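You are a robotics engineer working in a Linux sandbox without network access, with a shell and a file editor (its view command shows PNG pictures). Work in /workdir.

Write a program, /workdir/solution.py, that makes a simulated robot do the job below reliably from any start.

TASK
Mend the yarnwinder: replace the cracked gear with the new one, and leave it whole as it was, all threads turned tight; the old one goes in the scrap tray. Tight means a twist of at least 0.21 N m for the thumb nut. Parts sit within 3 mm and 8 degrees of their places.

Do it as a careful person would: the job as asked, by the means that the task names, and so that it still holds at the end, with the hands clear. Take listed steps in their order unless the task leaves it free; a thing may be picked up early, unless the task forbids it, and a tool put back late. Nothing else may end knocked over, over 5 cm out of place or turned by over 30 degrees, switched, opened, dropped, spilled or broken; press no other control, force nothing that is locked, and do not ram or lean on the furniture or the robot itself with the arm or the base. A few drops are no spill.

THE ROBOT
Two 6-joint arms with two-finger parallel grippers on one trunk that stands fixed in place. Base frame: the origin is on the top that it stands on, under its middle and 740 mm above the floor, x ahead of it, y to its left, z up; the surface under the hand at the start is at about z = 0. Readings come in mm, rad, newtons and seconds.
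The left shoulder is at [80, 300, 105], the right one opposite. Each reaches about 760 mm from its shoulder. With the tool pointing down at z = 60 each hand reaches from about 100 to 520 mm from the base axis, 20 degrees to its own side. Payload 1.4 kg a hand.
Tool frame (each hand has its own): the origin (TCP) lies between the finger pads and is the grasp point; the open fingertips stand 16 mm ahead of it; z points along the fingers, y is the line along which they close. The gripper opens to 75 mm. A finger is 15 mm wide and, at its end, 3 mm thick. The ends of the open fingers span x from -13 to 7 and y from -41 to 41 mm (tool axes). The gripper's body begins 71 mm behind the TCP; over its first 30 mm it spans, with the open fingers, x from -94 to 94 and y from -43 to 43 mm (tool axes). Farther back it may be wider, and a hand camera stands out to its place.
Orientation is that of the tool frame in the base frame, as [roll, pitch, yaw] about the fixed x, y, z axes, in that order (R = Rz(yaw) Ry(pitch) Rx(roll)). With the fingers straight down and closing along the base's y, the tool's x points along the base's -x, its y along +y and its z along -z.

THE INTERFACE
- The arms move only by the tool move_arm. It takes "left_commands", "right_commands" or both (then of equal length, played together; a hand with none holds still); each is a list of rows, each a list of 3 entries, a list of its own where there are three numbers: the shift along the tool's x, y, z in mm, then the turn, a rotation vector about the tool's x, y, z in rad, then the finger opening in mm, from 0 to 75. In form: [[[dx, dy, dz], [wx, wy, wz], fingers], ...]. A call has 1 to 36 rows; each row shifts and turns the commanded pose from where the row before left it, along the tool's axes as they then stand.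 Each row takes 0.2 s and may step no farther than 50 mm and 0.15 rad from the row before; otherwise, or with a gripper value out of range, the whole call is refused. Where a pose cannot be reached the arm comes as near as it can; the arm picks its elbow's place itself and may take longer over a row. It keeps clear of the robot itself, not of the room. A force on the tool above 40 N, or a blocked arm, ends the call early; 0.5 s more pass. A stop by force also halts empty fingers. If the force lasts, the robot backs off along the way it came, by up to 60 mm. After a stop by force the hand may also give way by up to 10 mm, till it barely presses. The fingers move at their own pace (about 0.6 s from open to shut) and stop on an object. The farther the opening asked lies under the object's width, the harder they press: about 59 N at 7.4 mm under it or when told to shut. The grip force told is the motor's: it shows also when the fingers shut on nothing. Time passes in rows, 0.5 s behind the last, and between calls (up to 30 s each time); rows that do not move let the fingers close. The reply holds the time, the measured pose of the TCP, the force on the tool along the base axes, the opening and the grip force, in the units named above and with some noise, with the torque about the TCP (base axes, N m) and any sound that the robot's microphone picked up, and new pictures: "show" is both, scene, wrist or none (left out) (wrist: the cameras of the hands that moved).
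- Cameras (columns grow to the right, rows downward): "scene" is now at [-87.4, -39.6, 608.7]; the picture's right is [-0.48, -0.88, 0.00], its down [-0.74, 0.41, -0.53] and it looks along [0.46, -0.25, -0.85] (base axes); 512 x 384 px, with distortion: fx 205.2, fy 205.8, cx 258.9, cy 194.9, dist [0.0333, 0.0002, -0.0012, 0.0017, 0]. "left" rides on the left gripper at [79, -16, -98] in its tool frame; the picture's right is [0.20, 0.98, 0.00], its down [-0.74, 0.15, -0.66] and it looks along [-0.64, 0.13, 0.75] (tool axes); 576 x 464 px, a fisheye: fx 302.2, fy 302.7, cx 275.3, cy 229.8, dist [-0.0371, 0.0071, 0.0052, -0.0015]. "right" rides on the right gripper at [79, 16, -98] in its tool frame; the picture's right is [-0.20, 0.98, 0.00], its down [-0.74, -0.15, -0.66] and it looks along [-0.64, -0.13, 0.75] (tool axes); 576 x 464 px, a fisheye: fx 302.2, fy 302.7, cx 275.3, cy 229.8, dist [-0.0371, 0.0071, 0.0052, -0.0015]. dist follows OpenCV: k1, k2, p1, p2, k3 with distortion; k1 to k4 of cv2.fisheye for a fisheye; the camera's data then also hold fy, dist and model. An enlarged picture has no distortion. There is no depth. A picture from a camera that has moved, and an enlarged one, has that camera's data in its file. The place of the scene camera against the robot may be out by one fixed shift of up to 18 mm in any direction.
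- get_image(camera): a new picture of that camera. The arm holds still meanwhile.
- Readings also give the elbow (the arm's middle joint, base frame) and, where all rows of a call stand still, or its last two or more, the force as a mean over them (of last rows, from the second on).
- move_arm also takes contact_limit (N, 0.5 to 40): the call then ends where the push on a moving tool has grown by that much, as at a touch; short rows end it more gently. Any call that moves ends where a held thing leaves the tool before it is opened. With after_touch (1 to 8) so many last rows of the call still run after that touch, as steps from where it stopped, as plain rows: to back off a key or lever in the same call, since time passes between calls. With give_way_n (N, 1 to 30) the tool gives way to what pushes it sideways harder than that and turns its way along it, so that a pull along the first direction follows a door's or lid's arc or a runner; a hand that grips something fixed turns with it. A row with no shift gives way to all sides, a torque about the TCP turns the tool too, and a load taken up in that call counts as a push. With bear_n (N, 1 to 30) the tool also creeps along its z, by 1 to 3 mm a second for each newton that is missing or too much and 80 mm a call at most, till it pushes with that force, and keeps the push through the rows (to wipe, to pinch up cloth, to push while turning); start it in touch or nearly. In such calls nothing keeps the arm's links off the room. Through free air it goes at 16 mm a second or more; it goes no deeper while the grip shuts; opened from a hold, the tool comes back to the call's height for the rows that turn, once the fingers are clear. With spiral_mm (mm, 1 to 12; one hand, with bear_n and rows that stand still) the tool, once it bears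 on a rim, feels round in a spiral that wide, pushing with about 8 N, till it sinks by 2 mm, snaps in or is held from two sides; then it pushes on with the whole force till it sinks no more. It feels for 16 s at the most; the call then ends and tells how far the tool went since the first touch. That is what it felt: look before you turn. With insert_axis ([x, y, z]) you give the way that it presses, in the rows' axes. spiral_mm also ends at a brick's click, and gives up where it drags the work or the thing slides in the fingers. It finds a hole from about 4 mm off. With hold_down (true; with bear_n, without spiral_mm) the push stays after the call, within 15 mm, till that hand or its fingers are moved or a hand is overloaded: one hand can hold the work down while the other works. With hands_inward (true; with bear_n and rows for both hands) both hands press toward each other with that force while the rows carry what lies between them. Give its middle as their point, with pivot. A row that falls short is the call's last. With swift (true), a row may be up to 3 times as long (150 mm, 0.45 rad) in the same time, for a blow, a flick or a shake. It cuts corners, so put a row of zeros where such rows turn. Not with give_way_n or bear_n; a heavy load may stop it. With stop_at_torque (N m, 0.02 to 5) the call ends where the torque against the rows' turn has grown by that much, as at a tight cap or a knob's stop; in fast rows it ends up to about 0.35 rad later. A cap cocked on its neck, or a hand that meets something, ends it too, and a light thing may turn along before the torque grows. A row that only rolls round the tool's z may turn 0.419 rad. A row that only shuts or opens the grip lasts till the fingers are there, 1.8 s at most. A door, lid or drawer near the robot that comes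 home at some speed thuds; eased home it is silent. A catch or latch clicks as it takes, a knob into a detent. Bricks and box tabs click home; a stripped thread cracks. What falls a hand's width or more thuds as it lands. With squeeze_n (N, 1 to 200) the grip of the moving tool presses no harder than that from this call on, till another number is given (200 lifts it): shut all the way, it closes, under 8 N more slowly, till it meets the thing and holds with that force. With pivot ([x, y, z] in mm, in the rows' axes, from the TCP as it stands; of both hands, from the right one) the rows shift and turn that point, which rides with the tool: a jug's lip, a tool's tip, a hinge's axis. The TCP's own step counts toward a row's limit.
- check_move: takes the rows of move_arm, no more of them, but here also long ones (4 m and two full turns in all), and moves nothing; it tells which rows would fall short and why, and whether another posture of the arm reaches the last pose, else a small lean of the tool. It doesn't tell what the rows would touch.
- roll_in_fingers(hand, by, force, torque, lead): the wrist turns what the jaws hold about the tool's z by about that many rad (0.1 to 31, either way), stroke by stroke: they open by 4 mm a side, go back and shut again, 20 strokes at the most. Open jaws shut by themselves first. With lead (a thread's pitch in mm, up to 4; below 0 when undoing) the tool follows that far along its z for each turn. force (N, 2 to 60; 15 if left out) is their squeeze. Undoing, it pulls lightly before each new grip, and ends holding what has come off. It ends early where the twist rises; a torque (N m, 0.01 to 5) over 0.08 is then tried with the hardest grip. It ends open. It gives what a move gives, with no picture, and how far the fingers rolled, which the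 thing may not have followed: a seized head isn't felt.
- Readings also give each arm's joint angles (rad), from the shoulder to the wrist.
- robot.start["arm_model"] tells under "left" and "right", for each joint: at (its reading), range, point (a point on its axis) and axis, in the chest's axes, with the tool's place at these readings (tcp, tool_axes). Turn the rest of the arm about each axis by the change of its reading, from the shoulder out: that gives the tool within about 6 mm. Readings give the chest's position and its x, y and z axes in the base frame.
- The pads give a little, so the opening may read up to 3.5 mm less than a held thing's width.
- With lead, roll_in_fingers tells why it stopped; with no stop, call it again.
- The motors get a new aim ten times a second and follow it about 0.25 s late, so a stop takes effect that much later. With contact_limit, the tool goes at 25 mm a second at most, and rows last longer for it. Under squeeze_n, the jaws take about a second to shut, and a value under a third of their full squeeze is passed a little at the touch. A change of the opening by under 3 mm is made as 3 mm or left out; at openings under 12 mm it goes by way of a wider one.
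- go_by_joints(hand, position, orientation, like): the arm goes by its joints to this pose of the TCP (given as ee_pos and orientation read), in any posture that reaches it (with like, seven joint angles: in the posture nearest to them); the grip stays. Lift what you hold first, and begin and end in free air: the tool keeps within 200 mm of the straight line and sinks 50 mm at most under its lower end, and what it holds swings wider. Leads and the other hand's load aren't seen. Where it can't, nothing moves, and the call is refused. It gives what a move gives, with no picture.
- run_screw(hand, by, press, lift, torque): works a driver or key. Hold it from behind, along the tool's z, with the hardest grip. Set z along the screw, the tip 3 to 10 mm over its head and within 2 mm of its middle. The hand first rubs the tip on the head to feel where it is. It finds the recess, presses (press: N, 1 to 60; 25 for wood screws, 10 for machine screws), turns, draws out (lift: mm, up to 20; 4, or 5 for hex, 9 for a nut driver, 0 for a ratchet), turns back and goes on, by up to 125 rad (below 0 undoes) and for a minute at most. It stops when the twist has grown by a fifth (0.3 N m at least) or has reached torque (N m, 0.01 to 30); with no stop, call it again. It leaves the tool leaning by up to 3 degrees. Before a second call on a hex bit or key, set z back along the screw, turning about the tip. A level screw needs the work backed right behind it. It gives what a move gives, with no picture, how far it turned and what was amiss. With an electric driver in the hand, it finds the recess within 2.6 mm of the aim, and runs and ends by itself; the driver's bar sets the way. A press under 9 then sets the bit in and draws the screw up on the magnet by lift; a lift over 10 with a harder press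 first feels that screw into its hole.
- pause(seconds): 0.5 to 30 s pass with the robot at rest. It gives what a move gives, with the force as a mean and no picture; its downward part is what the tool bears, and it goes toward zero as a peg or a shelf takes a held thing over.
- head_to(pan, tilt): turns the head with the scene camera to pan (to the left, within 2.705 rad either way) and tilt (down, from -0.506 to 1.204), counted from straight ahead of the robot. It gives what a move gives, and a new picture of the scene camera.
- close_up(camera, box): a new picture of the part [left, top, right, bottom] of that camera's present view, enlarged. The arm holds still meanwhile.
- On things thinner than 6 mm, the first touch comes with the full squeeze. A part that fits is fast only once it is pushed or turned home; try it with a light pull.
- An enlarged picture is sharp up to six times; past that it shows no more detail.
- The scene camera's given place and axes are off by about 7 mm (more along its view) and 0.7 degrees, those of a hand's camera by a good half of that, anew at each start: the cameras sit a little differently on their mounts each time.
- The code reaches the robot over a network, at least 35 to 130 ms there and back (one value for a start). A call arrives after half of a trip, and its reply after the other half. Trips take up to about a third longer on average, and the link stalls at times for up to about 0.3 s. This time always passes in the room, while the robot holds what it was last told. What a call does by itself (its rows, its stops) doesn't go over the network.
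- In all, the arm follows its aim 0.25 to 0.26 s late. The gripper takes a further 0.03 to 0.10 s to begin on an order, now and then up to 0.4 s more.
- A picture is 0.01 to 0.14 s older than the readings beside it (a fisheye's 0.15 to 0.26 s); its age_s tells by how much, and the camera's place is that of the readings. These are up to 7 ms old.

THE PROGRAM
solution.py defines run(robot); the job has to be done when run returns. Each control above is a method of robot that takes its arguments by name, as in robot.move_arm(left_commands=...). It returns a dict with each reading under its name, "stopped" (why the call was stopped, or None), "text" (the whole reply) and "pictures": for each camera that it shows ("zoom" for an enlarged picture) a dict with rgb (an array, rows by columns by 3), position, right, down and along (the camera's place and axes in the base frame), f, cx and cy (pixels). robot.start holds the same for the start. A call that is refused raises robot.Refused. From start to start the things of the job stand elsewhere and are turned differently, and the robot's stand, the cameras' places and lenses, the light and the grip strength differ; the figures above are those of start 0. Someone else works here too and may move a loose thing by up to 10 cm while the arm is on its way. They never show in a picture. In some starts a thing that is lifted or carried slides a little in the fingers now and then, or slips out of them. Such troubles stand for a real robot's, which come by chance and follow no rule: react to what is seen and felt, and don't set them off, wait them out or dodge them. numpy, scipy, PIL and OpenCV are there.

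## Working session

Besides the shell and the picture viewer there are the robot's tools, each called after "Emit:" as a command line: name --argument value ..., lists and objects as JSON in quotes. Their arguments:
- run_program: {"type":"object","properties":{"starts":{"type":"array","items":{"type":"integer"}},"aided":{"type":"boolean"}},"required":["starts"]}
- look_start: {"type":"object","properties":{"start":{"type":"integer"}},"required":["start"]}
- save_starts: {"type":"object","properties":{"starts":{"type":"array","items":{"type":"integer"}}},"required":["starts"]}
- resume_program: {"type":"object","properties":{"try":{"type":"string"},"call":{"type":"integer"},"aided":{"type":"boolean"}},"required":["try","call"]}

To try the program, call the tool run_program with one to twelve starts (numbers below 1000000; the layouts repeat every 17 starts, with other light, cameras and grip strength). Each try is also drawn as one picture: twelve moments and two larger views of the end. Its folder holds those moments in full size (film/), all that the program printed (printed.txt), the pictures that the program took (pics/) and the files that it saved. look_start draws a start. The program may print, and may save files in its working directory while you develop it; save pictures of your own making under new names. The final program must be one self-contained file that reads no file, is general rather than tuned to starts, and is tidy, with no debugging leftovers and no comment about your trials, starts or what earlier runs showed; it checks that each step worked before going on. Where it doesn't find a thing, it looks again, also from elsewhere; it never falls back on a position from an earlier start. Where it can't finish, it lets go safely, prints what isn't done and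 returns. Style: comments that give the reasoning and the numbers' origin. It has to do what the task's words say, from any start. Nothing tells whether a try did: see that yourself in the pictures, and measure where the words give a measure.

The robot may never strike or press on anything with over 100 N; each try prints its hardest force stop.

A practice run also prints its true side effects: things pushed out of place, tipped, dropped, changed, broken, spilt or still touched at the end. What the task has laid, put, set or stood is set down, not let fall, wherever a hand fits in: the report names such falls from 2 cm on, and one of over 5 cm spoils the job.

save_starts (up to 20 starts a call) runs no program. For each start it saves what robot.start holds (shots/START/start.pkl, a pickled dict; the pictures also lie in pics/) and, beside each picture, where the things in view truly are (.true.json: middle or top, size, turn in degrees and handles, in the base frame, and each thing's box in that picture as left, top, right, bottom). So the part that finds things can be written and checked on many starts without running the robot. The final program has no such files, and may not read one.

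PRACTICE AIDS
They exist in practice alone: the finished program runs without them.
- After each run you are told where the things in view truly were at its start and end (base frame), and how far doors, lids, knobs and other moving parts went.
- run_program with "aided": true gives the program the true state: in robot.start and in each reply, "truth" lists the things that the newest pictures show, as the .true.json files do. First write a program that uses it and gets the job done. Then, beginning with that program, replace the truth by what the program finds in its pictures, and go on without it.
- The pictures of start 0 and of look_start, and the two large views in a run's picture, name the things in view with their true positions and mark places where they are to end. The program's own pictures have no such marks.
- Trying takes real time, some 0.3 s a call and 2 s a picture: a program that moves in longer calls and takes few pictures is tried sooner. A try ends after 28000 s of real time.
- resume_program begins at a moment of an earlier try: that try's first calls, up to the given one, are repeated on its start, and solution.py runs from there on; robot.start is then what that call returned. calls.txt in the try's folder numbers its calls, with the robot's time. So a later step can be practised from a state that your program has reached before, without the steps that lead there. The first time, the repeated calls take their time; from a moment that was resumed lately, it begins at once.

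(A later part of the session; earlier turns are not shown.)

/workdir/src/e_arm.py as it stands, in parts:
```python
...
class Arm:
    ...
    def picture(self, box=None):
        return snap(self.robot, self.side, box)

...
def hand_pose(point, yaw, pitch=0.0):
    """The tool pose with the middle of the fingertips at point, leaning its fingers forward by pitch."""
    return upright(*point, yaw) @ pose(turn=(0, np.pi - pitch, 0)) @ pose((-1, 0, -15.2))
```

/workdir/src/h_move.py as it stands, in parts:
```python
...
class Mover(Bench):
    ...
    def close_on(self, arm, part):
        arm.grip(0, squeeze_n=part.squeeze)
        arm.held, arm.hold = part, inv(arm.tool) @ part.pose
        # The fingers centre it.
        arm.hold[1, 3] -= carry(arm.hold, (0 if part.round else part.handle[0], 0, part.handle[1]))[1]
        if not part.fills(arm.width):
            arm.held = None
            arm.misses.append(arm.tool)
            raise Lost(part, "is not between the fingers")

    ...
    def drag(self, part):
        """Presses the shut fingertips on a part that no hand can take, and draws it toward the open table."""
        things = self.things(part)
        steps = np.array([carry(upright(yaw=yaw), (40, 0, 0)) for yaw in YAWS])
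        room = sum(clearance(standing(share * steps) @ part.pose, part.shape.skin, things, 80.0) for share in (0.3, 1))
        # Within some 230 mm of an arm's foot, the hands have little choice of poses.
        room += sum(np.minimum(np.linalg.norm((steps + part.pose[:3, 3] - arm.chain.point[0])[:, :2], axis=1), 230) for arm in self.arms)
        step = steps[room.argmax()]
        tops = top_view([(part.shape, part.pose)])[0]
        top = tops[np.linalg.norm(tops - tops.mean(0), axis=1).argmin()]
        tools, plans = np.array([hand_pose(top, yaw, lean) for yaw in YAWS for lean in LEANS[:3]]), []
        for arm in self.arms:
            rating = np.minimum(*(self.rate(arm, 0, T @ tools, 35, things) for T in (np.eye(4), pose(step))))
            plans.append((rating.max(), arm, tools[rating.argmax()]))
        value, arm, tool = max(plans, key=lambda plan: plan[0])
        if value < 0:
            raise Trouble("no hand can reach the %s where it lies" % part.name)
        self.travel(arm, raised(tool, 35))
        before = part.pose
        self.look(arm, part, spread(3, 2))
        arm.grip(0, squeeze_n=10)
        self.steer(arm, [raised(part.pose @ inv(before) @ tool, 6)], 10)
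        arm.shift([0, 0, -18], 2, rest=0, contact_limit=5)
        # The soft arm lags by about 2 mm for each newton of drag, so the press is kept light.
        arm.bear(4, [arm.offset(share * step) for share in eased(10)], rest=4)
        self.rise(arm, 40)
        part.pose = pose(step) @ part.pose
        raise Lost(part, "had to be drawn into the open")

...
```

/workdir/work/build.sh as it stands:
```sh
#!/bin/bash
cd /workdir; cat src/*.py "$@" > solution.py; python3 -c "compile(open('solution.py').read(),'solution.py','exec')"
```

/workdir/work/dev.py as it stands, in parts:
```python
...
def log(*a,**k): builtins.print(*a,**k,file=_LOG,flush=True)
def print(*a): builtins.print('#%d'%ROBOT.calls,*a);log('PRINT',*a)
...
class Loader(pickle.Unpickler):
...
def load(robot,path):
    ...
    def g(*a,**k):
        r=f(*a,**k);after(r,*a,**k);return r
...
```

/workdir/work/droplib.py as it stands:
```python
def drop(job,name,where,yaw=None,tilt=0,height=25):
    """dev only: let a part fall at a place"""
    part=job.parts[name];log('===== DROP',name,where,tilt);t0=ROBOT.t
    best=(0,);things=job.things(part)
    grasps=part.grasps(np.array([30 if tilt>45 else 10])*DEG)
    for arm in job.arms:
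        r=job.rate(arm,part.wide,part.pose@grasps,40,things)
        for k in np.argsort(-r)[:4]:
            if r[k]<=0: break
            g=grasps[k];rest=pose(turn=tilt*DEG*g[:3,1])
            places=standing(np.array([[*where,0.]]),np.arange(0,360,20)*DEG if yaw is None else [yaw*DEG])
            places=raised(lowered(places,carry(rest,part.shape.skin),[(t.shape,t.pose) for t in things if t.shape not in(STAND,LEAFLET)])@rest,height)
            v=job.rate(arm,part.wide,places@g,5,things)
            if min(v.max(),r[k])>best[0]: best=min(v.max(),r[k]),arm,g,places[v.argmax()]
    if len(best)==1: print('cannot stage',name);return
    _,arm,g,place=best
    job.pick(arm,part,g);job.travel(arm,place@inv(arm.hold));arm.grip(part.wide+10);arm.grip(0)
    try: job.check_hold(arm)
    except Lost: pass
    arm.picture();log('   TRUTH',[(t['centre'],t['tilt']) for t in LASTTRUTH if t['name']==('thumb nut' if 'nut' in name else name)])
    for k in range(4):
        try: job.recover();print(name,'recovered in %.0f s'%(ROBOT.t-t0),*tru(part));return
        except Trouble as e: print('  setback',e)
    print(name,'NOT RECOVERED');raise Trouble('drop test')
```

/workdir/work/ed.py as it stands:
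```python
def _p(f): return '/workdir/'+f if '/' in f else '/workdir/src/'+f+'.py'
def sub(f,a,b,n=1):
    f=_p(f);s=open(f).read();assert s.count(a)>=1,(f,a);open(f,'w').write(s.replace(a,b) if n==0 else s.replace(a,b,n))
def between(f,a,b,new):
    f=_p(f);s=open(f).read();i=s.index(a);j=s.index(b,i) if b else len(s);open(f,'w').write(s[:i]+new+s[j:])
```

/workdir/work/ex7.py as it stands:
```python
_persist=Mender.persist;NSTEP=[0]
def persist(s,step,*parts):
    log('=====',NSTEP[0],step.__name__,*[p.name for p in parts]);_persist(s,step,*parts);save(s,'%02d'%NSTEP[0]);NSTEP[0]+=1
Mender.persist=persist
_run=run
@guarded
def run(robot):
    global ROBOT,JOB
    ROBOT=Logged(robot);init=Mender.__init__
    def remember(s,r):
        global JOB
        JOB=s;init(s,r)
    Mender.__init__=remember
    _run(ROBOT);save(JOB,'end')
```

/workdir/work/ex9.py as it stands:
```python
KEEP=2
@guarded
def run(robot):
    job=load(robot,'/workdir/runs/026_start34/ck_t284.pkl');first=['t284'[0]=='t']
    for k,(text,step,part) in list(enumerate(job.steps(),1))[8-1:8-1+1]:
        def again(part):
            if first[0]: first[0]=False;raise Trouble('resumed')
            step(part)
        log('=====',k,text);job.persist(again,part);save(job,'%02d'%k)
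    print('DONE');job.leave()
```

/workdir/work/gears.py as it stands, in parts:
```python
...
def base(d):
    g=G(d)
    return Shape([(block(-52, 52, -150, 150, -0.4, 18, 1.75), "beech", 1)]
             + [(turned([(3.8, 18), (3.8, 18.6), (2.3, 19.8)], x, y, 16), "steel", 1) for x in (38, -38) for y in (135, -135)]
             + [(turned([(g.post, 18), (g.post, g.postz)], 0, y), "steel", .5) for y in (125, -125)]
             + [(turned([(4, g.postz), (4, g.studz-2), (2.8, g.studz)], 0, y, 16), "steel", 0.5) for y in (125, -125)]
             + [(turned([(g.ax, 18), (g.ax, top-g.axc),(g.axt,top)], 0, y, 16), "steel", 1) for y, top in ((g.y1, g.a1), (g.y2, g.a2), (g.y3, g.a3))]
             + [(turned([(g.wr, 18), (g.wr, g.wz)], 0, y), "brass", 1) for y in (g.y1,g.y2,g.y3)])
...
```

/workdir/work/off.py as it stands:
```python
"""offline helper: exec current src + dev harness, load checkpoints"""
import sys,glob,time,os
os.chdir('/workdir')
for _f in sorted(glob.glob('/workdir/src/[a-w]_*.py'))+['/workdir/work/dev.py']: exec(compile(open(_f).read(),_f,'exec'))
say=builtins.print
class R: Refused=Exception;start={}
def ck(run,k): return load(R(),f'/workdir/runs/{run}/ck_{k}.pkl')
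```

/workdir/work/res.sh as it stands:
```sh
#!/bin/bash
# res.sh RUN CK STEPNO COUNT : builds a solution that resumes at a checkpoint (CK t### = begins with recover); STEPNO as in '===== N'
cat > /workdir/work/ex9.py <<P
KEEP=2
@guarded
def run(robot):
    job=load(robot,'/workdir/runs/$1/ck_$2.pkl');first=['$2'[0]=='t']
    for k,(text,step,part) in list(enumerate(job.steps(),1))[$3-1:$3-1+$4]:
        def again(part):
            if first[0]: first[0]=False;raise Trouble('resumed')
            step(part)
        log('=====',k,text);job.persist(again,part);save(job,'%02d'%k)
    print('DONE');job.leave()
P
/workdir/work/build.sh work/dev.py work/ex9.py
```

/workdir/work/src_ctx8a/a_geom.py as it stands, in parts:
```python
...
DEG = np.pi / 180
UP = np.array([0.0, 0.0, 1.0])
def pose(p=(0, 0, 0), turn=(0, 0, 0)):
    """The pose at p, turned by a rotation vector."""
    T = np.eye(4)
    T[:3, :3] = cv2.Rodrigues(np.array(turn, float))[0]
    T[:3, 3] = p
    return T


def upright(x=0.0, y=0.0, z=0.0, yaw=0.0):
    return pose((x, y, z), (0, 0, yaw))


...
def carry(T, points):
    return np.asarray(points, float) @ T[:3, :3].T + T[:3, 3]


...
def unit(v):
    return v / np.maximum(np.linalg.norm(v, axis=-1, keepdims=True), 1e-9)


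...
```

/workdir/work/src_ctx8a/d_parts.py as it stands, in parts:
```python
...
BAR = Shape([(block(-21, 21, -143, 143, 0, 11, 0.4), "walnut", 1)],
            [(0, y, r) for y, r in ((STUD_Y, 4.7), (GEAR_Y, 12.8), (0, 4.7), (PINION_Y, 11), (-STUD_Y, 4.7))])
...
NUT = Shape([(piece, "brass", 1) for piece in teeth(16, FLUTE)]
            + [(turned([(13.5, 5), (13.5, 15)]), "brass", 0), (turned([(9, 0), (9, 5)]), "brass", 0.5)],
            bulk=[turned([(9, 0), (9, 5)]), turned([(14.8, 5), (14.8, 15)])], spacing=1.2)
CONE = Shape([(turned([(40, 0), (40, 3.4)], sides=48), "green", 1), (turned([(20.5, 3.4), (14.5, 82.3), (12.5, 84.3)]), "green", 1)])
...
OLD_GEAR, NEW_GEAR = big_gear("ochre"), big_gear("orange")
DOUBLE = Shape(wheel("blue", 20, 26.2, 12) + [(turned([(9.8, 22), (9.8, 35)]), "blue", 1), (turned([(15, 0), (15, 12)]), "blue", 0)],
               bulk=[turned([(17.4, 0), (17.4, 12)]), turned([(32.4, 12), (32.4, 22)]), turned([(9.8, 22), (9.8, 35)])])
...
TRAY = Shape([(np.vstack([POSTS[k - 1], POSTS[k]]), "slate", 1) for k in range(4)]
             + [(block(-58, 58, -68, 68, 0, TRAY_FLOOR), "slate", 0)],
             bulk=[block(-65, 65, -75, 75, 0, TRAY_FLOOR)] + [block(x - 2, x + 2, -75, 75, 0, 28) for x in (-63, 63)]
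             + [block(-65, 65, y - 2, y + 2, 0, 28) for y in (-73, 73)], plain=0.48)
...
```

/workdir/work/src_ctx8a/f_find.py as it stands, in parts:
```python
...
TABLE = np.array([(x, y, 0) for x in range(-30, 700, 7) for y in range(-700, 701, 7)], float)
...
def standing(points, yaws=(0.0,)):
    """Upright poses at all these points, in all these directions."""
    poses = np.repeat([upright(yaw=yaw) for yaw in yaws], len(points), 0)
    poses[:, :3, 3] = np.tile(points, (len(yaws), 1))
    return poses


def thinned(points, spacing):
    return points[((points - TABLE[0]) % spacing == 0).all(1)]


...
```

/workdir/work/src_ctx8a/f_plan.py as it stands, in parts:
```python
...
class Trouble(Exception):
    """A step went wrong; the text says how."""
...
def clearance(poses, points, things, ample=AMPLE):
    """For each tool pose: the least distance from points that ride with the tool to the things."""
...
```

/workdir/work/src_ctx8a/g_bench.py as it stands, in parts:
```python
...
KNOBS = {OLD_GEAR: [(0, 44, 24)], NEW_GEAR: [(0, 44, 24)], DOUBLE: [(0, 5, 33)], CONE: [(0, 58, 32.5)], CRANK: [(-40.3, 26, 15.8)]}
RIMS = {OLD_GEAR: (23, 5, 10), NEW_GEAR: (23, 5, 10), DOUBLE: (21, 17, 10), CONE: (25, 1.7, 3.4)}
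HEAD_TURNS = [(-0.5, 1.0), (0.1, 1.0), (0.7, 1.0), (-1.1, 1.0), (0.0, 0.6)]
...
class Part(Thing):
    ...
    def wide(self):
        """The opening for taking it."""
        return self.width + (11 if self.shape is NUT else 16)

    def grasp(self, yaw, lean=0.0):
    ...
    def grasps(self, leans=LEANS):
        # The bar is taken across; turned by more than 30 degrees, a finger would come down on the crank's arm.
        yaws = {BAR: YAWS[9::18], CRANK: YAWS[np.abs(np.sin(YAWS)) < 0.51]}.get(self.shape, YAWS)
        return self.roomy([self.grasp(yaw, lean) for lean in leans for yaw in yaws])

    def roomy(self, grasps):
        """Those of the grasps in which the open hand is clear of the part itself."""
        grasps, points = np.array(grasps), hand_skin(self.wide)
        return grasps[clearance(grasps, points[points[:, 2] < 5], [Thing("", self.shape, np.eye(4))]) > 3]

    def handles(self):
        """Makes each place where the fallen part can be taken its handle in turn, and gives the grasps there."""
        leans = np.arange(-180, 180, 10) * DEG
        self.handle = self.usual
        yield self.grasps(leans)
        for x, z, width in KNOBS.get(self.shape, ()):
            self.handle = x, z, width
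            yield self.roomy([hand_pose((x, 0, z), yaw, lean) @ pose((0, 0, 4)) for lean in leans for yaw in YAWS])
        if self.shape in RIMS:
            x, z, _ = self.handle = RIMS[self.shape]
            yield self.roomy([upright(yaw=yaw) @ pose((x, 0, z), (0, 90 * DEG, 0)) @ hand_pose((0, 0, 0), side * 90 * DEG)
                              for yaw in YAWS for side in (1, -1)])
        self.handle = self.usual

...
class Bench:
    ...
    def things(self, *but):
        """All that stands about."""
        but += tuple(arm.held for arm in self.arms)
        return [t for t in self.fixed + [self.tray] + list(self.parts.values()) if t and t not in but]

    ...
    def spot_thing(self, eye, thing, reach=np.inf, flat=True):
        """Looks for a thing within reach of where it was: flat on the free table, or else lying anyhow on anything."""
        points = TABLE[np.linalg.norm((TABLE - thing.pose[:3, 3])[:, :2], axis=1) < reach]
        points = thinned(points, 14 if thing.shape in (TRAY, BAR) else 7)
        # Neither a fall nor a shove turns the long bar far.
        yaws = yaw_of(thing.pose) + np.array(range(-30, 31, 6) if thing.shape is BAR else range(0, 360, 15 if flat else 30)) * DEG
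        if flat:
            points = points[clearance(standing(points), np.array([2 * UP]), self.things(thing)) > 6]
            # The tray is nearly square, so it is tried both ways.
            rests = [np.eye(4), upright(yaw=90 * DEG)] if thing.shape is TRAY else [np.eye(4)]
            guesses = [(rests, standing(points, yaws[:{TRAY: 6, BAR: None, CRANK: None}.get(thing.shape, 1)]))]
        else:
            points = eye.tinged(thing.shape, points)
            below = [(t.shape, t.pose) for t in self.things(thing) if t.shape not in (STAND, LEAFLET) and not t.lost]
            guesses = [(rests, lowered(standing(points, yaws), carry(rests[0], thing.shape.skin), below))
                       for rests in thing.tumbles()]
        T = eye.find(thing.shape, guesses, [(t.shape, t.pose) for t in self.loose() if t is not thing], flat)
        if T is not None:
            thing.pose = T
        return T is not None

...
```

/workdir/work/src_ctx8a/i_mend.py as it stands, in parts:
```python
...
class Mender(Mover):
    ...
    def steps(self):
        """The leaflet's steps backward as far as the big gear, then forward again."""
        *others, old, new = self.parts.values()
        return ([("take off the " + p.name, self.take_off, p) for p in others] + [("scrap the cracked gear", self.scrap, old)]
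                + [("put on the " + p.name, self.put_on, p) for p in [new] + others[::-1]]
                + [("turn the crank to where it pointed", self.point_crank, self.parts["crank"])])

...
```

View /workdir/runs/031_start34/film.png

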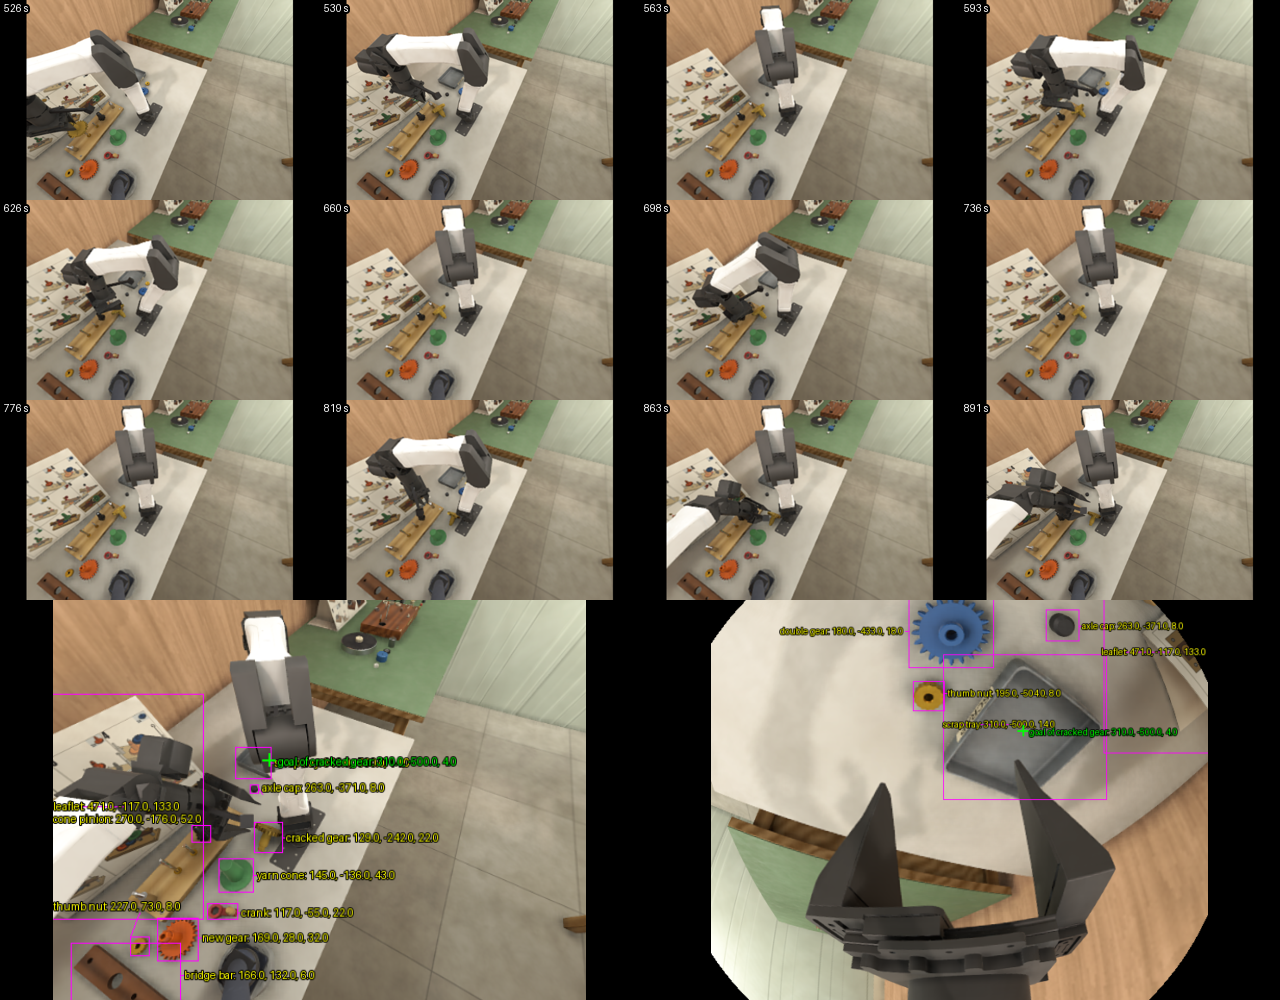

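```bash
cd /workdir; python3 - <<'E'
exec(open('/workdir/work/ed.py').read())
between('h_move','''        room = sum(clearance(standing(share * steps)''','''        tops = top_view''','''        now, soon, then = (clearance(standing(share * steps) @ part.pose, part.shape.skin, things, 60.0) for share in (0, 0.3, 1))
        # Within some 230 mm of an arm's foot, the hands have little choice of poses.
        feet = np.minimum.reduce([np.hypot(*(steps + part.pose[:3, 3] - arm.chain.point[0])[:, :2].T) for arm in self.arms])
        step = steps[(then + np.minimum(feet, 230) + 10 * np.minimum(soon - now, 4)).argmax()]
''')
sub('g_bench','RIMS = {OLD_GEAR: (23, 5, 10), NEW_GEAR: (23, 5, 10), DOUBLE: (21, 17, 10), CONE: (25, 1.7, 3.4)}','RIMS = {OLD_GEAR: (24, 5, 10), NEW_GEAR: (24, 5, 10), DOUBLE: (22, 17, 10), CONE: (27, 1.7, 3.4)}')
sub('g_bench','''        return self.width + (11 if self.shape is NUT else 16)
''','''        return self.width + (11 if self.shape is NUT else 26 if self.by_rim else 16)

    @property
    def by_rim(self):
        return self.handle == RIMS.get(self.shape)
''')
sub('g_bench','''            yield self.roomy([upright(yaw=yaw) @ pose((x, 0, z), (0, 90 * DEG, 0)) @ hand_pose((0, 0, 0), side * 90 * DEG)
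                              for yaw in YAWS for side in (1, -1)])
''','''            # The fingers may come at a slant: shutting, they turn the wheel square to them.
            yield self.roomy([upright(yaw=yaw) @ pose((x + 7, 0, z), (0, slant * DEG, 0)) @ hand_pose((0, 0, -7), side * 90 * DEG)
                              for yaw in YAWS for slant in (65, 90, 115) for side in (1, -1)])
''')
sub('h_move','''        # The fingers centre it.
''','''        if part.by_rim:
            square = np.arcsin(np.cross(arm.hold[:3, 2], [0, np.sign(arm.hold[1, 2]), 0]))
            arm.hold = pose((0, 0, 8), square) @ pose((0, 0, -8)) @ arm.hold
        # The fingers centre it.
''')
E
grep -n "def close_on" -A16 src/h_move.py; grep -n "def pick_up_fallen" -A18 src/h_move.py
```

```text
219:    def close_on(self, arm, part):
220-        arm.grip(0, squeeze_n=part.squeeze)
221-        arm.held, arm.hold = part, inv(arm.tool) @ part.pose
222-        if part.by_rim:
223-            square = np.arcsin(np.cross(arm.hold[:3, 2], [0, np.sign(arm.hold[1, 2]), 0]))
224-            arm.hold = pose((0, 0, 8), square) @ pose((0, 0, -8)) @ arm.hold
225-        # The fingers centre it.
226-        arm.hold[1, 3] -= carry(arm.hold, (0 if part.round else part.handle[0], 0, part.handle[1]))[1]
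227-        if not part.fills(arm.width):
228-            arm.held = None
229-            arm.misses.append(arm.tool)
230-            raise Lost(part, "is not between the fingers")
231-
232-    def lift(self, arm):
233-        part = arm.held
234-        part.seated = False
235-        arm.shift([0, 0, part.rise(arm.tool @ arm.hold) + 2], 6)
309:    def pick_up_fallen(self, part):
310-        """Takes a part that lies askew as nearly from its top as a hand can, and stands it on the table."""
311-        plans = []
312-        for grasps in part.handles():
313-            grasps = grasps[(part.pose @ grasps)[:, 2, 2] < -np.cos(55 * DEG)]
314-            for arm in self.arms if len(grasps) else ():
315-                rating = self.rate(arm, part.wide, part.pose @ grasps, part.rise(part.pose), self.things(part))
316-                askew = np.maximum(np.arccos(-grasps[:, 2, 2]), 20 * DEG)
317-                value = np.minimum(rating, 25) + rating / 100 - 25 * askew + 3 * (part.handle == part.usual)
318-                plans += [(value[k], arm, part.handle, grasps[k]) for k in np.flatnonzero(rating > 0)]
319-        if not plans:
320-            return self.drag(part)
321-        _, arm, part.handle, grasp = max(plans, key=lambda plan: plan[0])
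322-        self.pick(arm, part, grasp)
323-        self.set_aside(arm)
324-
325-    def drag(self, part):
326-        """Presses the shut fingertips on a part that no hand can take, and draws it toward the open table."""
327-        things = self.things(part)
```

```bash
cd /workdir; python3 - <<'E'
exec(open('/workdir/work/ed.py').read())
sub('h_move','askew = np.maximum(np.arccos(-grasps[:, 2, 2]), 20 * DEG)','askew = np.maximum(np.arccos(-grasps[:, 2, 2] * (not part.by_rim)), 20 * DEG)')
E
work/res.sh 026_start34 t284 8 1
```

```text
(no output)
```

Emit:
resume_program --try "026_start34" --call 284 --aided true

```text
start 34: the program ran to its end; ended at 661 s after 102 calls; force stops 0; side effects: none; picture: runs/032_start34/film.png
truly, at the start (base frame, mm): new gear middle [169.0, 28.0, 32.0], turned -160.0 degrees; double gear middle [270.0, -130.0, 38.0], turned -90.0 degrees; bridge bar middle [270.0, -130.0, 62.0], turned -90.0 degrees; crank middle [253.0, -78.0, 91.0], turned -90.0 degrees; yarn cone middle [270.0, -175.0, 112.0], turned -90.0 degrees; thumb nut middle [270.0, -5.0, 74.0], turned -90.0 degrees; thumb nut middle [270.0, -255.0, 74.0], turned -90.0 degrees; axle cap middle [270.0, -78.0, 93.0], turned -90.0 degrees; cracked gear middle [270.0, -78.0, 52.0], turned -90.0 degrees; scrap top [310.0, -500.0, 4.0], turned -90.0 degrees; scrap tray middle [310.0, -500.0, 14.0], turned -90.0 degrees; leaflet middle [471.0, -117.0, 133.0], turned -99.0 degrees
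truly, at the end (base frame, mm): new gear middle [169.0, 28.0, 32.0], turned -160.0 degrees; double gear middle [180.0, -433.0, 18.0], turned -150.0 degrees; cone pinion middle [270.0, -176.0, 52.0], turned -90.0 degrees; bridge bar middle [166.0, 132.0, 6.0], turned 180.0 degrees; crank middle [117.0, -55.0, 22.0], turned -67.0 degrees; yarn cone middle [145.0, -136.0, 43.0], turned -1.0 degrees; thumb nut middle [227.0, 73.0, 8.0], turned -46.0 degrees; thumb nut middle [195.0, -504.0, 8.0], turned -136.0 degrees; axle cap middle [263.0, -371.0, 8.0], turned -150.0 degrees; cracked gear middle [312.0, -503.0, 36.0], turned -29.0 degrees; scrap top [310.0, -500.0, 4.0], turned -90.0 degrees; scrap tray middle [310.0, -500.0, 14.0], turned -90.0 degrees
#285 Setback: resumed.
#339 Setback: the cracked gear could not be stood up in one go.
#383 DONE
```

```bash
cd /workdir; grep -v -E "fit[0-9]+ |travel" runs/032_start34/log.txt | sed -E 's/r-c \[[^]]*\]//; s/ +/ /g; s/\[ /[/g' | cut -c1-150 | tail -40
```

```text
===== 8 scrap the cracked gear
PRINT Setback: resumed.
 TROUBLE #285 t0 r [240.1 -210.7 152.7] yaw 14 lean 10 F [2. 0. 0.] Mz 0.05 w 6.6
 LOST cracked gear at [243. -210. 109.]
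== checkpoint t285 call 285 t 0
 #297 spot cracked gear by right: True [221.9 -240.7 52.1] est-true [-0.6 0.4 0.6] yaw -126.7/117 tilt 137.3/137
 #301 cracked gear NOT at [221.9 -240.7 52.1] est-true [-0.6 0.4 0.6] yaw -126.7/117 tilt 137.3/137
 #304 cracked gear at [222.5 -240.3 51.7] est-true [-0.2 0.6 0.4] yaw -125.2/117 tilt 136.9/137
 FOUND cracked gear [222.5 -240.3 51.7] est-true [-0.2 0.6 0.4] yaw -125.2/117 tilt 136.9/137
 #307 cracked gear at [222.7 -240.8 51.2] est-true [-0.1 0.2 0. ] yaw -125.9/117 tilt 136.4/137
 #310 cracked gear at [222. -241. 52.1] est-true [-0.6 0. 0.7] yaw -126.6/117 tilt 137.0/137
 reach_for #312 t574 r [204.1 -214.8 72.6] yaw 59 lean 33 F [-2. -2. -0.] Mz -0.07 w 36.0
 close_on #313 t576 r [206.2 -215.8 74.7] yaw 60 lean 34 F [-1. -1. 0.] Mz 0.0 w 13.5
 #316 cracked gear at [217.8 -239. 83.5] est-true [-0.7 -0. 1. ] yaw -147.8/124 tilt 116.9/117
 lift #316 t579 r [208.1 -213.9 114.5] yaw 60 lean 33 F [0. -0. -3.] Mz 0.02 w 9.7
 #325 spot scrap tray by scene: True [305.8 -487.1 0. ] est-true [1. -0. 0.] yaw 0.6/0 tilt 0.0/0
 #334 cracked gear at [120.3 -551. 55.3] est-true [0.4 -1.4 2.7] yaw 29.5/15 tilt 27.4/27
 touch #336 t601 r [87.8 -549. 39. ] yaw -103 lean 66 F [1. 2. 4.] Mz 0.06 w 9.7
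 above seat -2.9 est-true [0.6 -0.9 1.1] yaw 29.7/15 tilt 25.3/24
PRINT Setback: the cracked gear could not be stood up in one go.
 TROUBLE #339 t607 r [65.2 -551.9 84.2] yaw -100 lean 66 F [-1. -1. -3.] Mz -0.03 w 35.8
 LOST cracked gear at [123. -552. 0.]
== checkpoint t339 call 339 t 607.0
 #352 spot cracked gear by right: True [126.5 -557.4 2.1] est-true [0.1 -1.5 2.1] yaw -38.4/22 tilt 1.0/0
 #355 cracked gear at [127.9 -557.7 1. ] est-true [1.3 -1.8 1. ] yaw -38.4/22 tilt 0.8/0
 #358 cracked gear at [126.7 -557.9 2.1] est-true [0.4 -1.9 2.1] yaw -38.5/22 tilt 1.1/0
 FOUND cracked gear [126.7 -557.9 0. ] est-true [0.1 -2.5 0. ] yaw -38.5/22 tilt 0.0/0
 #367 cracked gear at [125.7 -557.2 0.4] est-true [-0.8 -1.6 0.4] yaw -38.5/22 tilt 0.5/0
 #370 cracked gear at [126.5 -556.6 1.5] est-true [0.1 -0.9 1.5] yaw -38.3/22 tilt 0.6/0
 reach_for #371 t636 r [126.9 -554.5 45.7] yaw -78 lean 10 F [-1. 1. 1.] Mz -0.02 w 41.7
 close_on #372 t639 r [127.6 -555.3 45.7] yaw -78 lean 10 F [-1. 1. -0.] Mz -0.07 w 23.1
 #375 cracked gear at [127. -559.1 44. ] est-true [0.6 -1.4 2.9] yaw -38.1/22 tilt 0.6/0
 lift #375 t642 r [126.9 -556.9 87.3] yaw -78 lean 11 F [-0. 0. -2.] Mz -0.05 w 23.1
 #377 scrap tray at [308.7 -491.2 -2.9] est-true [3.8 -3.9 -3. ] yaw -179.9/0 tilt 1.0/0
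 #378 cracked gear at [305.7 -488.9 44. ] est-true [0.4 -0.3 1. ] yaw 1.1/61 tilt 1.2/0
 touch #380 t651 r [306.4 -488.8 49.4] yaw -39 lean 9 F [-2. 1. -1.] Mz -0.01 w 23.0
 above seat -14.0 est-true [0.6 0.1 1. ] yaw 1.4/61 tilt 0.1/0
 #383 cracked gear at [308.2 -490.4 5. ] est-true [1.4 -0.1 1. ] yaw 1.5/61 tilt 0.3/0
== checkpoint 08 call 383 t 654.6
PRINT DONE
```

```bash
cd /workdir; grep "checkpoint 08" runs/026_start39/log.txt runs/026_start42/log.txt runs/026_start43/log.txt runs/026_start44/log.txt runs/026_start45/log.txt; grep -h "=====" runs/026_start39/log.txt | head -10
python3 - <<'E'
exec(open('/workdir/work/ed.py').read())
sub('work/droplib.py',"np.array([30 if tilt>45 else 10])*DEG","np.array([60,50,40,30] if tilt>65 else [30] if tilt>45 else [10])*DEG")
sub('work/droplib.py',"for k in np.argsort(-r)[:4]:","for k,sg in [(k,sg) for k in np.argsort(-r)[:14] for sg in (1,-1)]:")
sub('work/droplib.py',"rest=pose(turn=tilt*DEG*g[:3,1])","rest=pose(turn=sg*tilt*DEG*g[:3,1])")
sub('work/droplib.py',"for k in range(4):","for k in range(10):")
sub('work/droplib.py',"print(name,'NOT RECOVERED');raise Trouble('drop test')","print(name,'NOT RECOVERED');raise Trouble('drop test')")
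sub('work/droplib.py',"    for k in range(10):","    for a in job.arms: a.misses.clear()\n    for k in range(10):")
sub('work/droplib.py',"arm.picture();log('   TRUTH',","arm.picture();print('   TRUTH',")
E
cat > work/ex8.py <<'E'
KEEP=2
@guarded
def run(robot):
    job=load(robot,'/workdir/runs/026_start39/ck_08.pkl');P=job.parts;W=job.base.pose
    at=lambda x,y:carry(W,(x,y,0))[:2]
    drop(job,'axle cap',P['axle cap'].pose[:2,3],tilt=62,height=5)
    drop(job,'left nut',P['left nut'].pose[:2,3],tilt=62,height=5)
    drop(job,'yarn cone',P['yarn cone'].pose[:2,3],tilt=75,height=5)
    drop(job,'crank',P['crank'].pose[:2,3],tilt=70,height=5)
    drop(job,'double gear',P['double gear'].pose[:2,3],tilt=70,height=5)
E
work/build.sh work/dev.py work/droplib.py work/ex8.py
```

```text
runs/026_start39/log.txt:== checkpoint 08 call 304 t 575.0
runs/026_start42/log.txt:== checkpoint 08 call 272 t 512.8
runs/026_start43/log.txt:== checkpoint 08 call 308 t 551.7
runs/026_start44/log.txt:== checkpoint 08 call 297 t 588.0
runs/026_start45/log.txt:== checkpoint 08 call 347 t 654.4
===== 0 survey
===== 1 take_off yarn cone
===== 2 take_off axle cap
===== 3 take_off crank
===== 4 take_off left nut
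===== 5 take_off right nut
===== 6 take_off bridge bar
===== 7 take_off double gear
===== 8 scrap cracked gear
===== 9 put_on new gear
```

Emit:
resume_program --try "026_start39" --call 304 --aided true

```text
start 39: the program ran to its end; ended at 1119 s after 366 calls; force stops 0; side effects: none; picture: runs/033_start39/film.png
truly, at the start (base frame, mm): new gear middle [411.0, 258.0, 32.0], turned 11.0 degrees; double gear middle [320.0, 20.0, 38.0], turned -90.0 degrees; bridge bar middle [320.0, 20.0, 62.0], turned -90.0 degrees; crank middle [303.0, 72.0, 91.0], turned -90.0 degrees; yarn cone middle [320.0, -25.0, 112.0], turned -90.0 degrees; thumb nut middle [320.0, 145.0, 74.0], turned -90.0 degrees; thumb nut middle [320.0, -105.0, 74.0], turned -90.0 degrees; axle cap middle [320.0, 72.0, 93.0], turned -90.0 degrees; cracked gear middle [320.0, 72.0, 52.0], turned -90.0 degrees; scrap top [360.0, -350.0, 4.0], turned -90.0 degrees; scrap tray middle [360.0, -350.0, 14.0], turned -90.0 degrees; leaflet middle [570.0, -36.0, 133.0], turned -100.0 degrees
truly, at the end (base frame, mm): new gear middle [411.0, 258.0, 32.0], turned 11.0 degrees; double gear middle [97.0, -79.0, 18.0], turned 162.0 degrees; cone pinion middle [320.0, -26.0, 52.0], turned -90.0 degrees; bridge bar middle [218.0, 37.0, 6.0], turned -90.0 degrees; crank middle [264.0, 273.0, 22.0], turned -110.0 degrees; yarn cone middle [296.0, -226.0, 43.0], turned -112.0 degrees; thumb nut middle [324.0, 208.0, 8.0], turned -156.0 degrees; thumb nut middle [239.0, -157.0, 8.0], turned -114.0 degrees; axle cap middle [156.0, -39.0, 8.0], turned 72.0 degrees; cracked gear middle [360.0, -349.0, 36.0], turned -149.0 degrees; scrap tray middle [360.0, -350.0, 14.0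], turned -90.0 degrees
#320    TRUTH [([143.0, 67.0, 11.0], 90)]
#335   setback the axle cap could not be stood up in one go
#355 axle cap recovered in 654 s est-true [-0.2  0.9 -0.7] yaw -177.2/162 tilt 0.0/0
#370    TRUTH [([311.0, 222.0, 8.0], 0), ([239.0, -156.0, 8.0], 0)]
#405 moved
#405   setback something has been moved
#422   setback the left nut could not be stood up in one go
#464   setback the left nut could not be stood up in one go
#482 left nut recovered in 169 s est-true [ 0.5 -0.3 -0.5] yaw -178.2/-66 tilt 0.0/0
#497    TRUTH [([275.0, -159.0, 31.0], 101)]
#509 moved
#509   setback something has been moved
#517 moved
#517   setback something has been moved
#530   setback the yarn cone could not be stood up in one go
#543 yarn cone recovered in 96 s est-true [ 1.7 -0.5 -0.9] yaw -128.0/-22 tilt 0.0/0
#557    TRUTH [([114.0, 147.0, 12.0], 92)]
#595   setback the left arm did not get there: out of reach
#615   setback the crank could not be stood up in one go
#634 crank recovered in 146 s est-true [ 0.5  0.3 -0.8] yaw -19.7/-20 tilt 0.0/0
#651    TRUTH [([97.0, -79.0, 18.0], 0)]
#670 double gear recovered in 55 s est-true [ 0.  -2.  -0.5] yaw -179.9/-108 tilt 0.0/0
```

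```bash
cd /workdir; grep -E "spot |PRINT|out of reach|FOUND|TRUTH" runs/033_start39/log.txt | sed -E 's/r-c \[[^]]*\]//; s/ +/ /g; s/\[ /[/g' | cut -c1-190 | tail -52
```

```text
PRINT TRUTH [([143.0, 67.0, 11.0], 90)]
PRINT setback the axle cap could not be stood up in one go
 #349 spot axle cap by right: True [138.9 -39.4 0.1] est-true [0.2 0.5 -0.7] yaw -178.7/162 tilt 2.2/0
 FOUND axle cap [138.6 -38.7 0. ] est-true [-0.2 0.9 -0.7] yaw -177.2/162 tilt 0.0/0
PRINT axle cap recovered in 654 s est-true [-0.2 0.9 -0.7] yaw -177.2/162 tilt 0.0/0
PRINT TRUTH [([311.0, 222.0, 8.0], 0), ([239.0, -156.0, 8.0], 0)]
 #376 spot left nut by left: True [287.5 219.4 16.8] est-true [-0.9 0. 3.5] yaw -64.3/99 tilt 135.0/0
 FOUND left nut [287.8 218.5 16.1] est-true [-0.9 -1. 2.4] yaw -63.0/99 tilt 139.2/0
 #397 spot right nut by scene: True [221.8 -156.8 0. ] est-true [-0.3 -0.5 -0.5] yaw -91.1/-23 tilt 0.0/0
 #400 spot axle cap by left: True [145.5 -24.9 0. ] est-true [6.8 14.7 -0.7] yaw 179.7/162 tilt 0.0/0
 #405 spot double gear by left: True [111.7 -72.8 0. ] est-true [8.8 9.9 -0.5] yaw 1.2/1 tilt 0.0/0
PRINT moved
PRINT setback something has been moved
 #416 spot double gear by left: True [108.8 -71.8 0. ] est-true [5.9 10.9 -0.5] yaw 0.9/1 tilt 0.0/0
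PRINT setback the left nut could not be stood up in one go
 #430 spot left nut by left: True [288.5 222.2 17.1] est-true [-1.4 1.1 3.3] yaw -124.5/-21 tilt 140.2/0
 FOUND left nut [288.2 220.8 15.7] est-true [-1.2 0.3 2.1] yaw -110.4/-21 tilt 138.5/0
 #457 spot right nut by left: True [223.1 -144.3 0. ] est-true [1.1 12. -0.5] yaw -96.9/-23 tilt 0.0/0
PRINT setback the left nut could not be stood up in one go
 #476 spot left nut by left: True [306.4 208.3 0.5] est-true [0.4 0.4 0. ] yaw -155.3/-66 tilt 0.7/0
 FOUND left nut [306.6 207.6 0. ] est-true [0.5 -0.3 -0.5] yaw -178.2/-66 tilt 0.0/0
PRINT left nut recovered in 169 s est-true [0.5 -0.3 -0.5] yaw -178.2/-66 tilt 0.0/0
PRINT TRUTH [([275.0, -159.0, 31.0], 101)]
 #509 spot scrap tray by right: True [344.7 -475.3 0. ] est-true [0.7 -125.3 -0. ] yaw -172.3/0 tilt 0.0/0
PRINT moved
PRINT setback something has been moved
 #515 spot right nut by scene: True [221.4 -157.2 0. ] est-true [-0.7 0.1 -0.5] yaw -91.0/-24 tilt 0.0/0
 #517 spot axle cap by right: True [139.4 -42.5 0. ] est-true [0.6 -2.9 -0.7] yaw 179.4/162 tilt 0.0/0
PRINT moved
PRINT setback something has been moved
 #523 spot right nut by scene: True [221.4 -157.2 0. ] est-true [-0.7 0.1 -0.5] yaw -90.9/-24 tilt 0.0/0
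PRINT setback the yarn cone could not be stood up in one go
 #537 spot yarn cone by right: True [280.6 -226.4 -0.1] est-true [1.3 -0.3 -1. ] yaw -138.9/-22 tilt 0.1/0
 FOUND yarn cone [281. -226.8 0. ] est-true [1.7 -0.5 -0.9] yaw -128.0/-22 tilt 0.0/0
PRINT yarn cone recovered in 96 s est-true [1.7 -0.5 -0.9] yaw -128.0/-22 tilt 0.0/0
PRINT TRUTH [([114.0, 147.0, 12.0], 92)]
 #572 spot crank by left: True [123.7 151.2 15.1] est-true [1. 0.7 -0.1] yaw 52.1/-43 tilt 91.8/92
 FOUND crank [122.4 150.7 15.9] est-true [-0.3 0.3 0.7] yaw 52.4/-43 tilt 92.0/92
 [595 move_arm] left hand out of reach, approached as far as the arm can: row 17 (row 17: the arm would meet the robot's body; short by 26.0 mm and 0.07 rad)
PRINT setback the left arm did not get there: out of reach
 [596 move_arm] left hand out of reach, approached as far as the arm can: row 7 (row 7: joint 4 at its end (1 is at the shoulder); short by 5.0 mm and 0.0 rad)
 #607 spot right nut by scene: True [221.4 -157.2 0. ] est-true [-0.7 0.2 -0.5] yaw -91.0/-24 tilt 0.0/0
PRINT setback the crank could not be stood up in one go
 #628 spot crank by left: True [260. 268. 1.2] est-true [-1.2 0.7 0.7] yaw -20.0/-20 tilt 0.9/0
 FOUND crank [262.1 267.5 0. ] est-true [0.5 0.3 -0.8] yaw -19.7/-20 tilt 0.0/0
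PRINT crank recovered in 146 s est-true [0.5 0.3 -0.8] yaw -19.7/-20 tilt 0.0/0
PRINT TRUTH [([97.0, -79.0, 18.0], 0)]
 #664 spot double gear by right: True [80. -81.5 1.3] est-true [0.1 -1.6 0.8] yaw -179.9/-108 tilt 0.5/0
 FOUND double gear [79.9 -81.7 0. ] est-true [0. -2. -0.5] yaw -179.9/-108 tilt 0.0/0
PRINT double gear recovered in 55 s est-true [0. -2. -0.5] yaw -179.9/-108 tilt 0.0/0
```

```bash
cd /workdir; grep -B12 -A3 "#509 spot scrap tray" runs/033_start39/log.txt | sed -E 's/r-c \[[^]]*\]//; s/ +/ /g; s/\[ /[/g' | cut -c1-150; N=$(grep -B1 "#509 spot scrap tray" runs/033_start39/log.txt | head -1 | sed -E 's/ *fit([0-9]+).*/\1/'); echo $N; cat work/fv.py
```

```text
 #500 yarn cone NOT at [287.3 -192.4 68. ] est-true [9. -12.4 27.6] yaw 20.0/-85 tilt 43.5/101
 fit118 CONE q0.65 len123 [-16.5 1.5 -2.8 -0. -23.3 0.1]
 #500 yarn cone at [283. -190.6 92.6] est-true [-1.2 -1.8 7.1] yaw 18.3/-85 tilt 110.2/101
 lift #500 t857 r [268.7 -171.7 99.6] yaw 130 lean 44 F [0. 1. -2.] Mz -0.03 w 35.7
 travel #501 t866 r [300.4 -198.2 75.6] yaw -39 lean 48 F [1. 2. -0.] Mz 0.02 w 35.7
 fit119 BASE q0.98 len28 [-0.3 0.9 0.5 -0. 0.1 0.4]
 fit120 TRAY q0.62 len267 [-15.6 1.3 10. -5.8 3.6 6.2]
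 fit121 TRAY q0.59 len291 [-13.8 6.4 9.6 -5.6 3.7 9.7]
 fit122 TRAY q0.61 len160 [3.3 -0.7 -0.3 1.2 0.8 8.1]
 fit123 TRAY q0.53 len168 [12.9 -3.5 -0.2 2.8 0.5 5.3]
 fit124 TRAY q0.51 len237 [-25.2 5.8 11.1 -3.5 5.8 0.1]
 fit125 TRAY q0.60 len267 [-20.2 16.2 10.5 -3.2 6. 7.1]
 #509 spot scrap tray by right: True [344.7 -475.3 0. ] est-true [0.7 -125.3 -0. ] yaw -172.3/0 tilt 0.0/0
PRINT moved
PRINT setback something has been moved
 TROUBLE #509 t866 r [300.4 -198.2 75.6] yaw -39 lean 48 F [1. 2. -0.] Mz 0.02 w 35.7
125
"""fv.py OUT run:fit run:fit ... : draws saved fits (last picture of each; add w for the wide one)"""
from vis import *
class Loader(pickle.Unpickler):
    def persistent_load(s,n): return globals()[n]
def ldfit(run,k):
    d=Loader(open(f'/workdir/runs/{run}/fit_{int(k):04d}.pkl','rb')).load()
    pics=[Picture({**p,'rgb':cv2.imdecode(p['rgb'],1)}) for p in d['pics']]
    fing=[(FINGERS[s],T) for s,T in zip((1,-1),d['fingers'])]
    f=Fit(pics,d['group'] or fing,d['others']+(fing if d['group'] else []),d['about'],d['doubt']);f.step=d['step'];return f
def show(f,i=-1,step=None,size=576):
    m=f.motion(step);im=draw(f.pictures[i],[(s,m@T) for s,T in f.group]+f.others,1.0,creases=f.creases,which=range(len(f.group)))
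    out=np.zeros((576,576,3),np.uint8);out[:im.shape[0],:im.shape[1]]=im;return cv2.resize(out,(size,size),interpolation=cv2.INTER_AREA)
def sheet(ims,cols,out='/workdir/work/a.png'):
    ims=list(ims)
    while len(ims)%cols: ims.append(ims[0]*0)
    cv2.imwrite(out,np.vstack([np.hstack(ims[i:i+cols]) for i in range(0,len(ims),cols)]))
if __name__=='__main__':
    ims=[]
    for a in sys.argv[1:]:
        r,k=a.split(':');im=show(ldfit(r,k.rstrip('w')),0 if k.endswith('w') else -1);cv2.putText(im,a,(4,16),0,0.5,(0,0,255),1);ims.append(im)
    sheet(ims,min(3,len(ims)))
```

```bash
cd /workdir/work; python3 fv.py 033_start39:122w 033_start39:122
```

```text
(no output)
```

View /workdir/work/a.png

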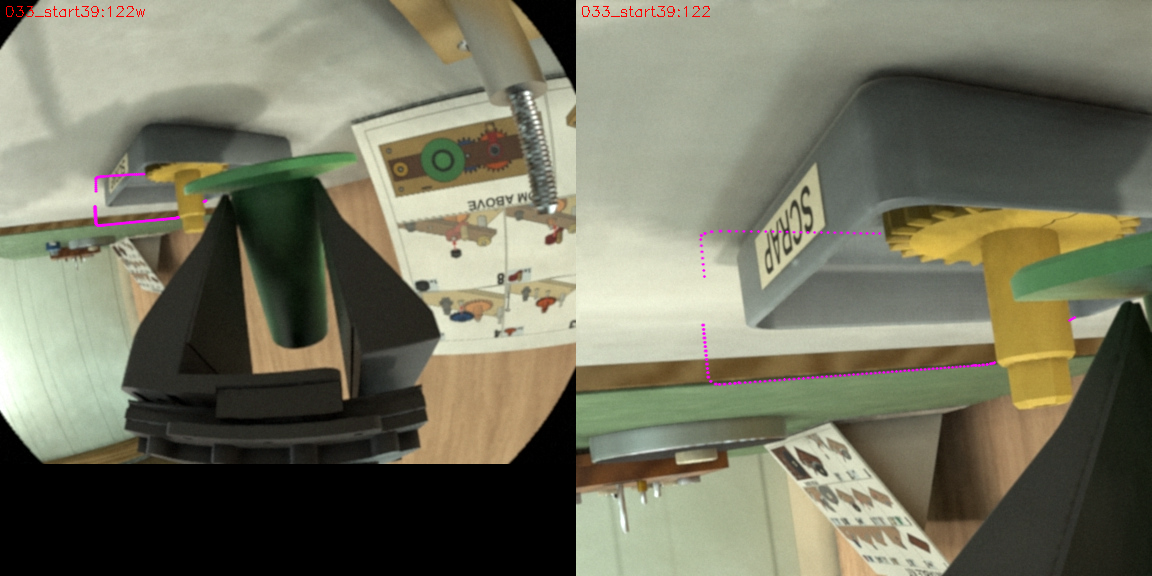

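```bash
cd /workdir; python3 - <<'E'
exec(open('/workdir/work/ed.py').read())
between('g_bench','''        points = TABLE[np.linalg.norm((TABLE - thing.pose''','''        # Neither a fall''','''        points = TABLE[np.linalg.norm((TABLE - thing.pose[:3, 3])[:, :2], axis=1) < reach]
        # Seen flatter than 24 degrees, the table's places run together with what is far behind them.
        points = points[unit(eye.camera[:3, 3] - points)[:, 2] > 0.4]
        points = thinned(points, 14 if thing.shape in (TRAY, BAR) else 7)
        if flat:
            points = points[clearance(standing(points), np.array([2 * UP]), self.things(thing)) > 6]
        if not len(points):
            return False
''')
sub('g_bench','''        if flat:
            points = points[clearance(standing(points), np.array([2 * UP]), self.things(thing)) > 6]
            # The tray''','''        if flat:
            # The tray''')
E
python3 - <<'E'
exec(open('/workdir/work/off.py').read())
job=ck('026_start34','07');say(clearance(standing(np.zeros((0,3))),np.array([2*UP]),job.things()))
E
work/build.sh work/dev.py work/ex7.py; OMP_NUM_THREADS=1 python3 work/dry.py 3 7 10 11 1 2>&1 | cut -c1-250
```

```text
[]
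7 coneR(-125,2) capR(-101,170) cranR(-137,218,0) nutR(30,218) nutR(-78,-393) barR(138,-225,-90) gearR(-78,-321) carries 23 sim 1011 cpu 133 route 22 ['Setback: there is no clear way for the right hand.', 'Setback: there is no place to set the bridge 
10 coneR(-10,-228) capR(1,191) cranR(-130,239,0) nutR(37,263) nutR(-82,-384) barR(-70,191,-22) gearR(-82,-312) carries 18 sim 954 cpu 30 route 17 []
11 coneR(-132,-47) capR(-108,156) cranR(-72,216,0) nutR(35,-203) nutR(-108,-431) barR(107,108,0) gearR(-108,48) carries 18 sim 880 cpu 31 route 17 []
1 coneR(-2,-225) capR(-2,206) cranR(-182,50,0) nutR(-62,230) nutR(-74,-333) barR(-110,38,0) gearR(-14,278) carries 18 sim 811 cpu 22 route 11 []
```

```bash
cd /workdir; OMP_NUM_THREADS=1 python3 work/dry.py 3 7 2>&1 | cut -c1-1500 & (OMP_NUM_THREADS=1 python3 work/dry.py 4 7 10 2>&1 | cut -c1-700;OMP_NUM_THREADS=1 python3 work/dry.py 5 7 10 2>&1 | cut -c1-700); wait
```

```text
7 coneR(-132,10) capR(-108,178) cranR(-144,238,0) nutR(35,238) nutR(-72,-385) barR(47,-205,-67) gearR(-108,106) carries 18 sim 930 cpu 37 route 22 []
10 coneR(31,-217) capR(7,202) cranR(-136,238,0) nutR(31,262) nutR(-76,-385) barR(-52,226,-22) gearR(-136,-337) carries 18 sim 1018 cpu 39 route 26 []
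7 coneR(-125,2) capR(-101,170) cranR(-137,218,0) nutR(30,218) nutR(-78,-393) barR(138,-225,-90) gearR(-78,-321) carries 23 sim 1011 cpu 132 route 22 ['Setback: there is no clear way for the right hand.', 'Setback: there is no place to set the bridge bar down.']
7 coneR(-124,-5) capR(-100,162) cranR(-136,210,0) nutR(31,210) nutR(-136,-402) barR(55,-209,-67) gearR(-88,-342) carries 18 sim 955 cpu 38 route 23 []
10 coneR(-1,-220) capR(-1,199) cranR(-133,247,0) nutR(34,271) nutR(-85,-376) barR(-73,199,-22) gearR(-85,-304) carries 18 sim 968 cpu 30 route 17 []
```

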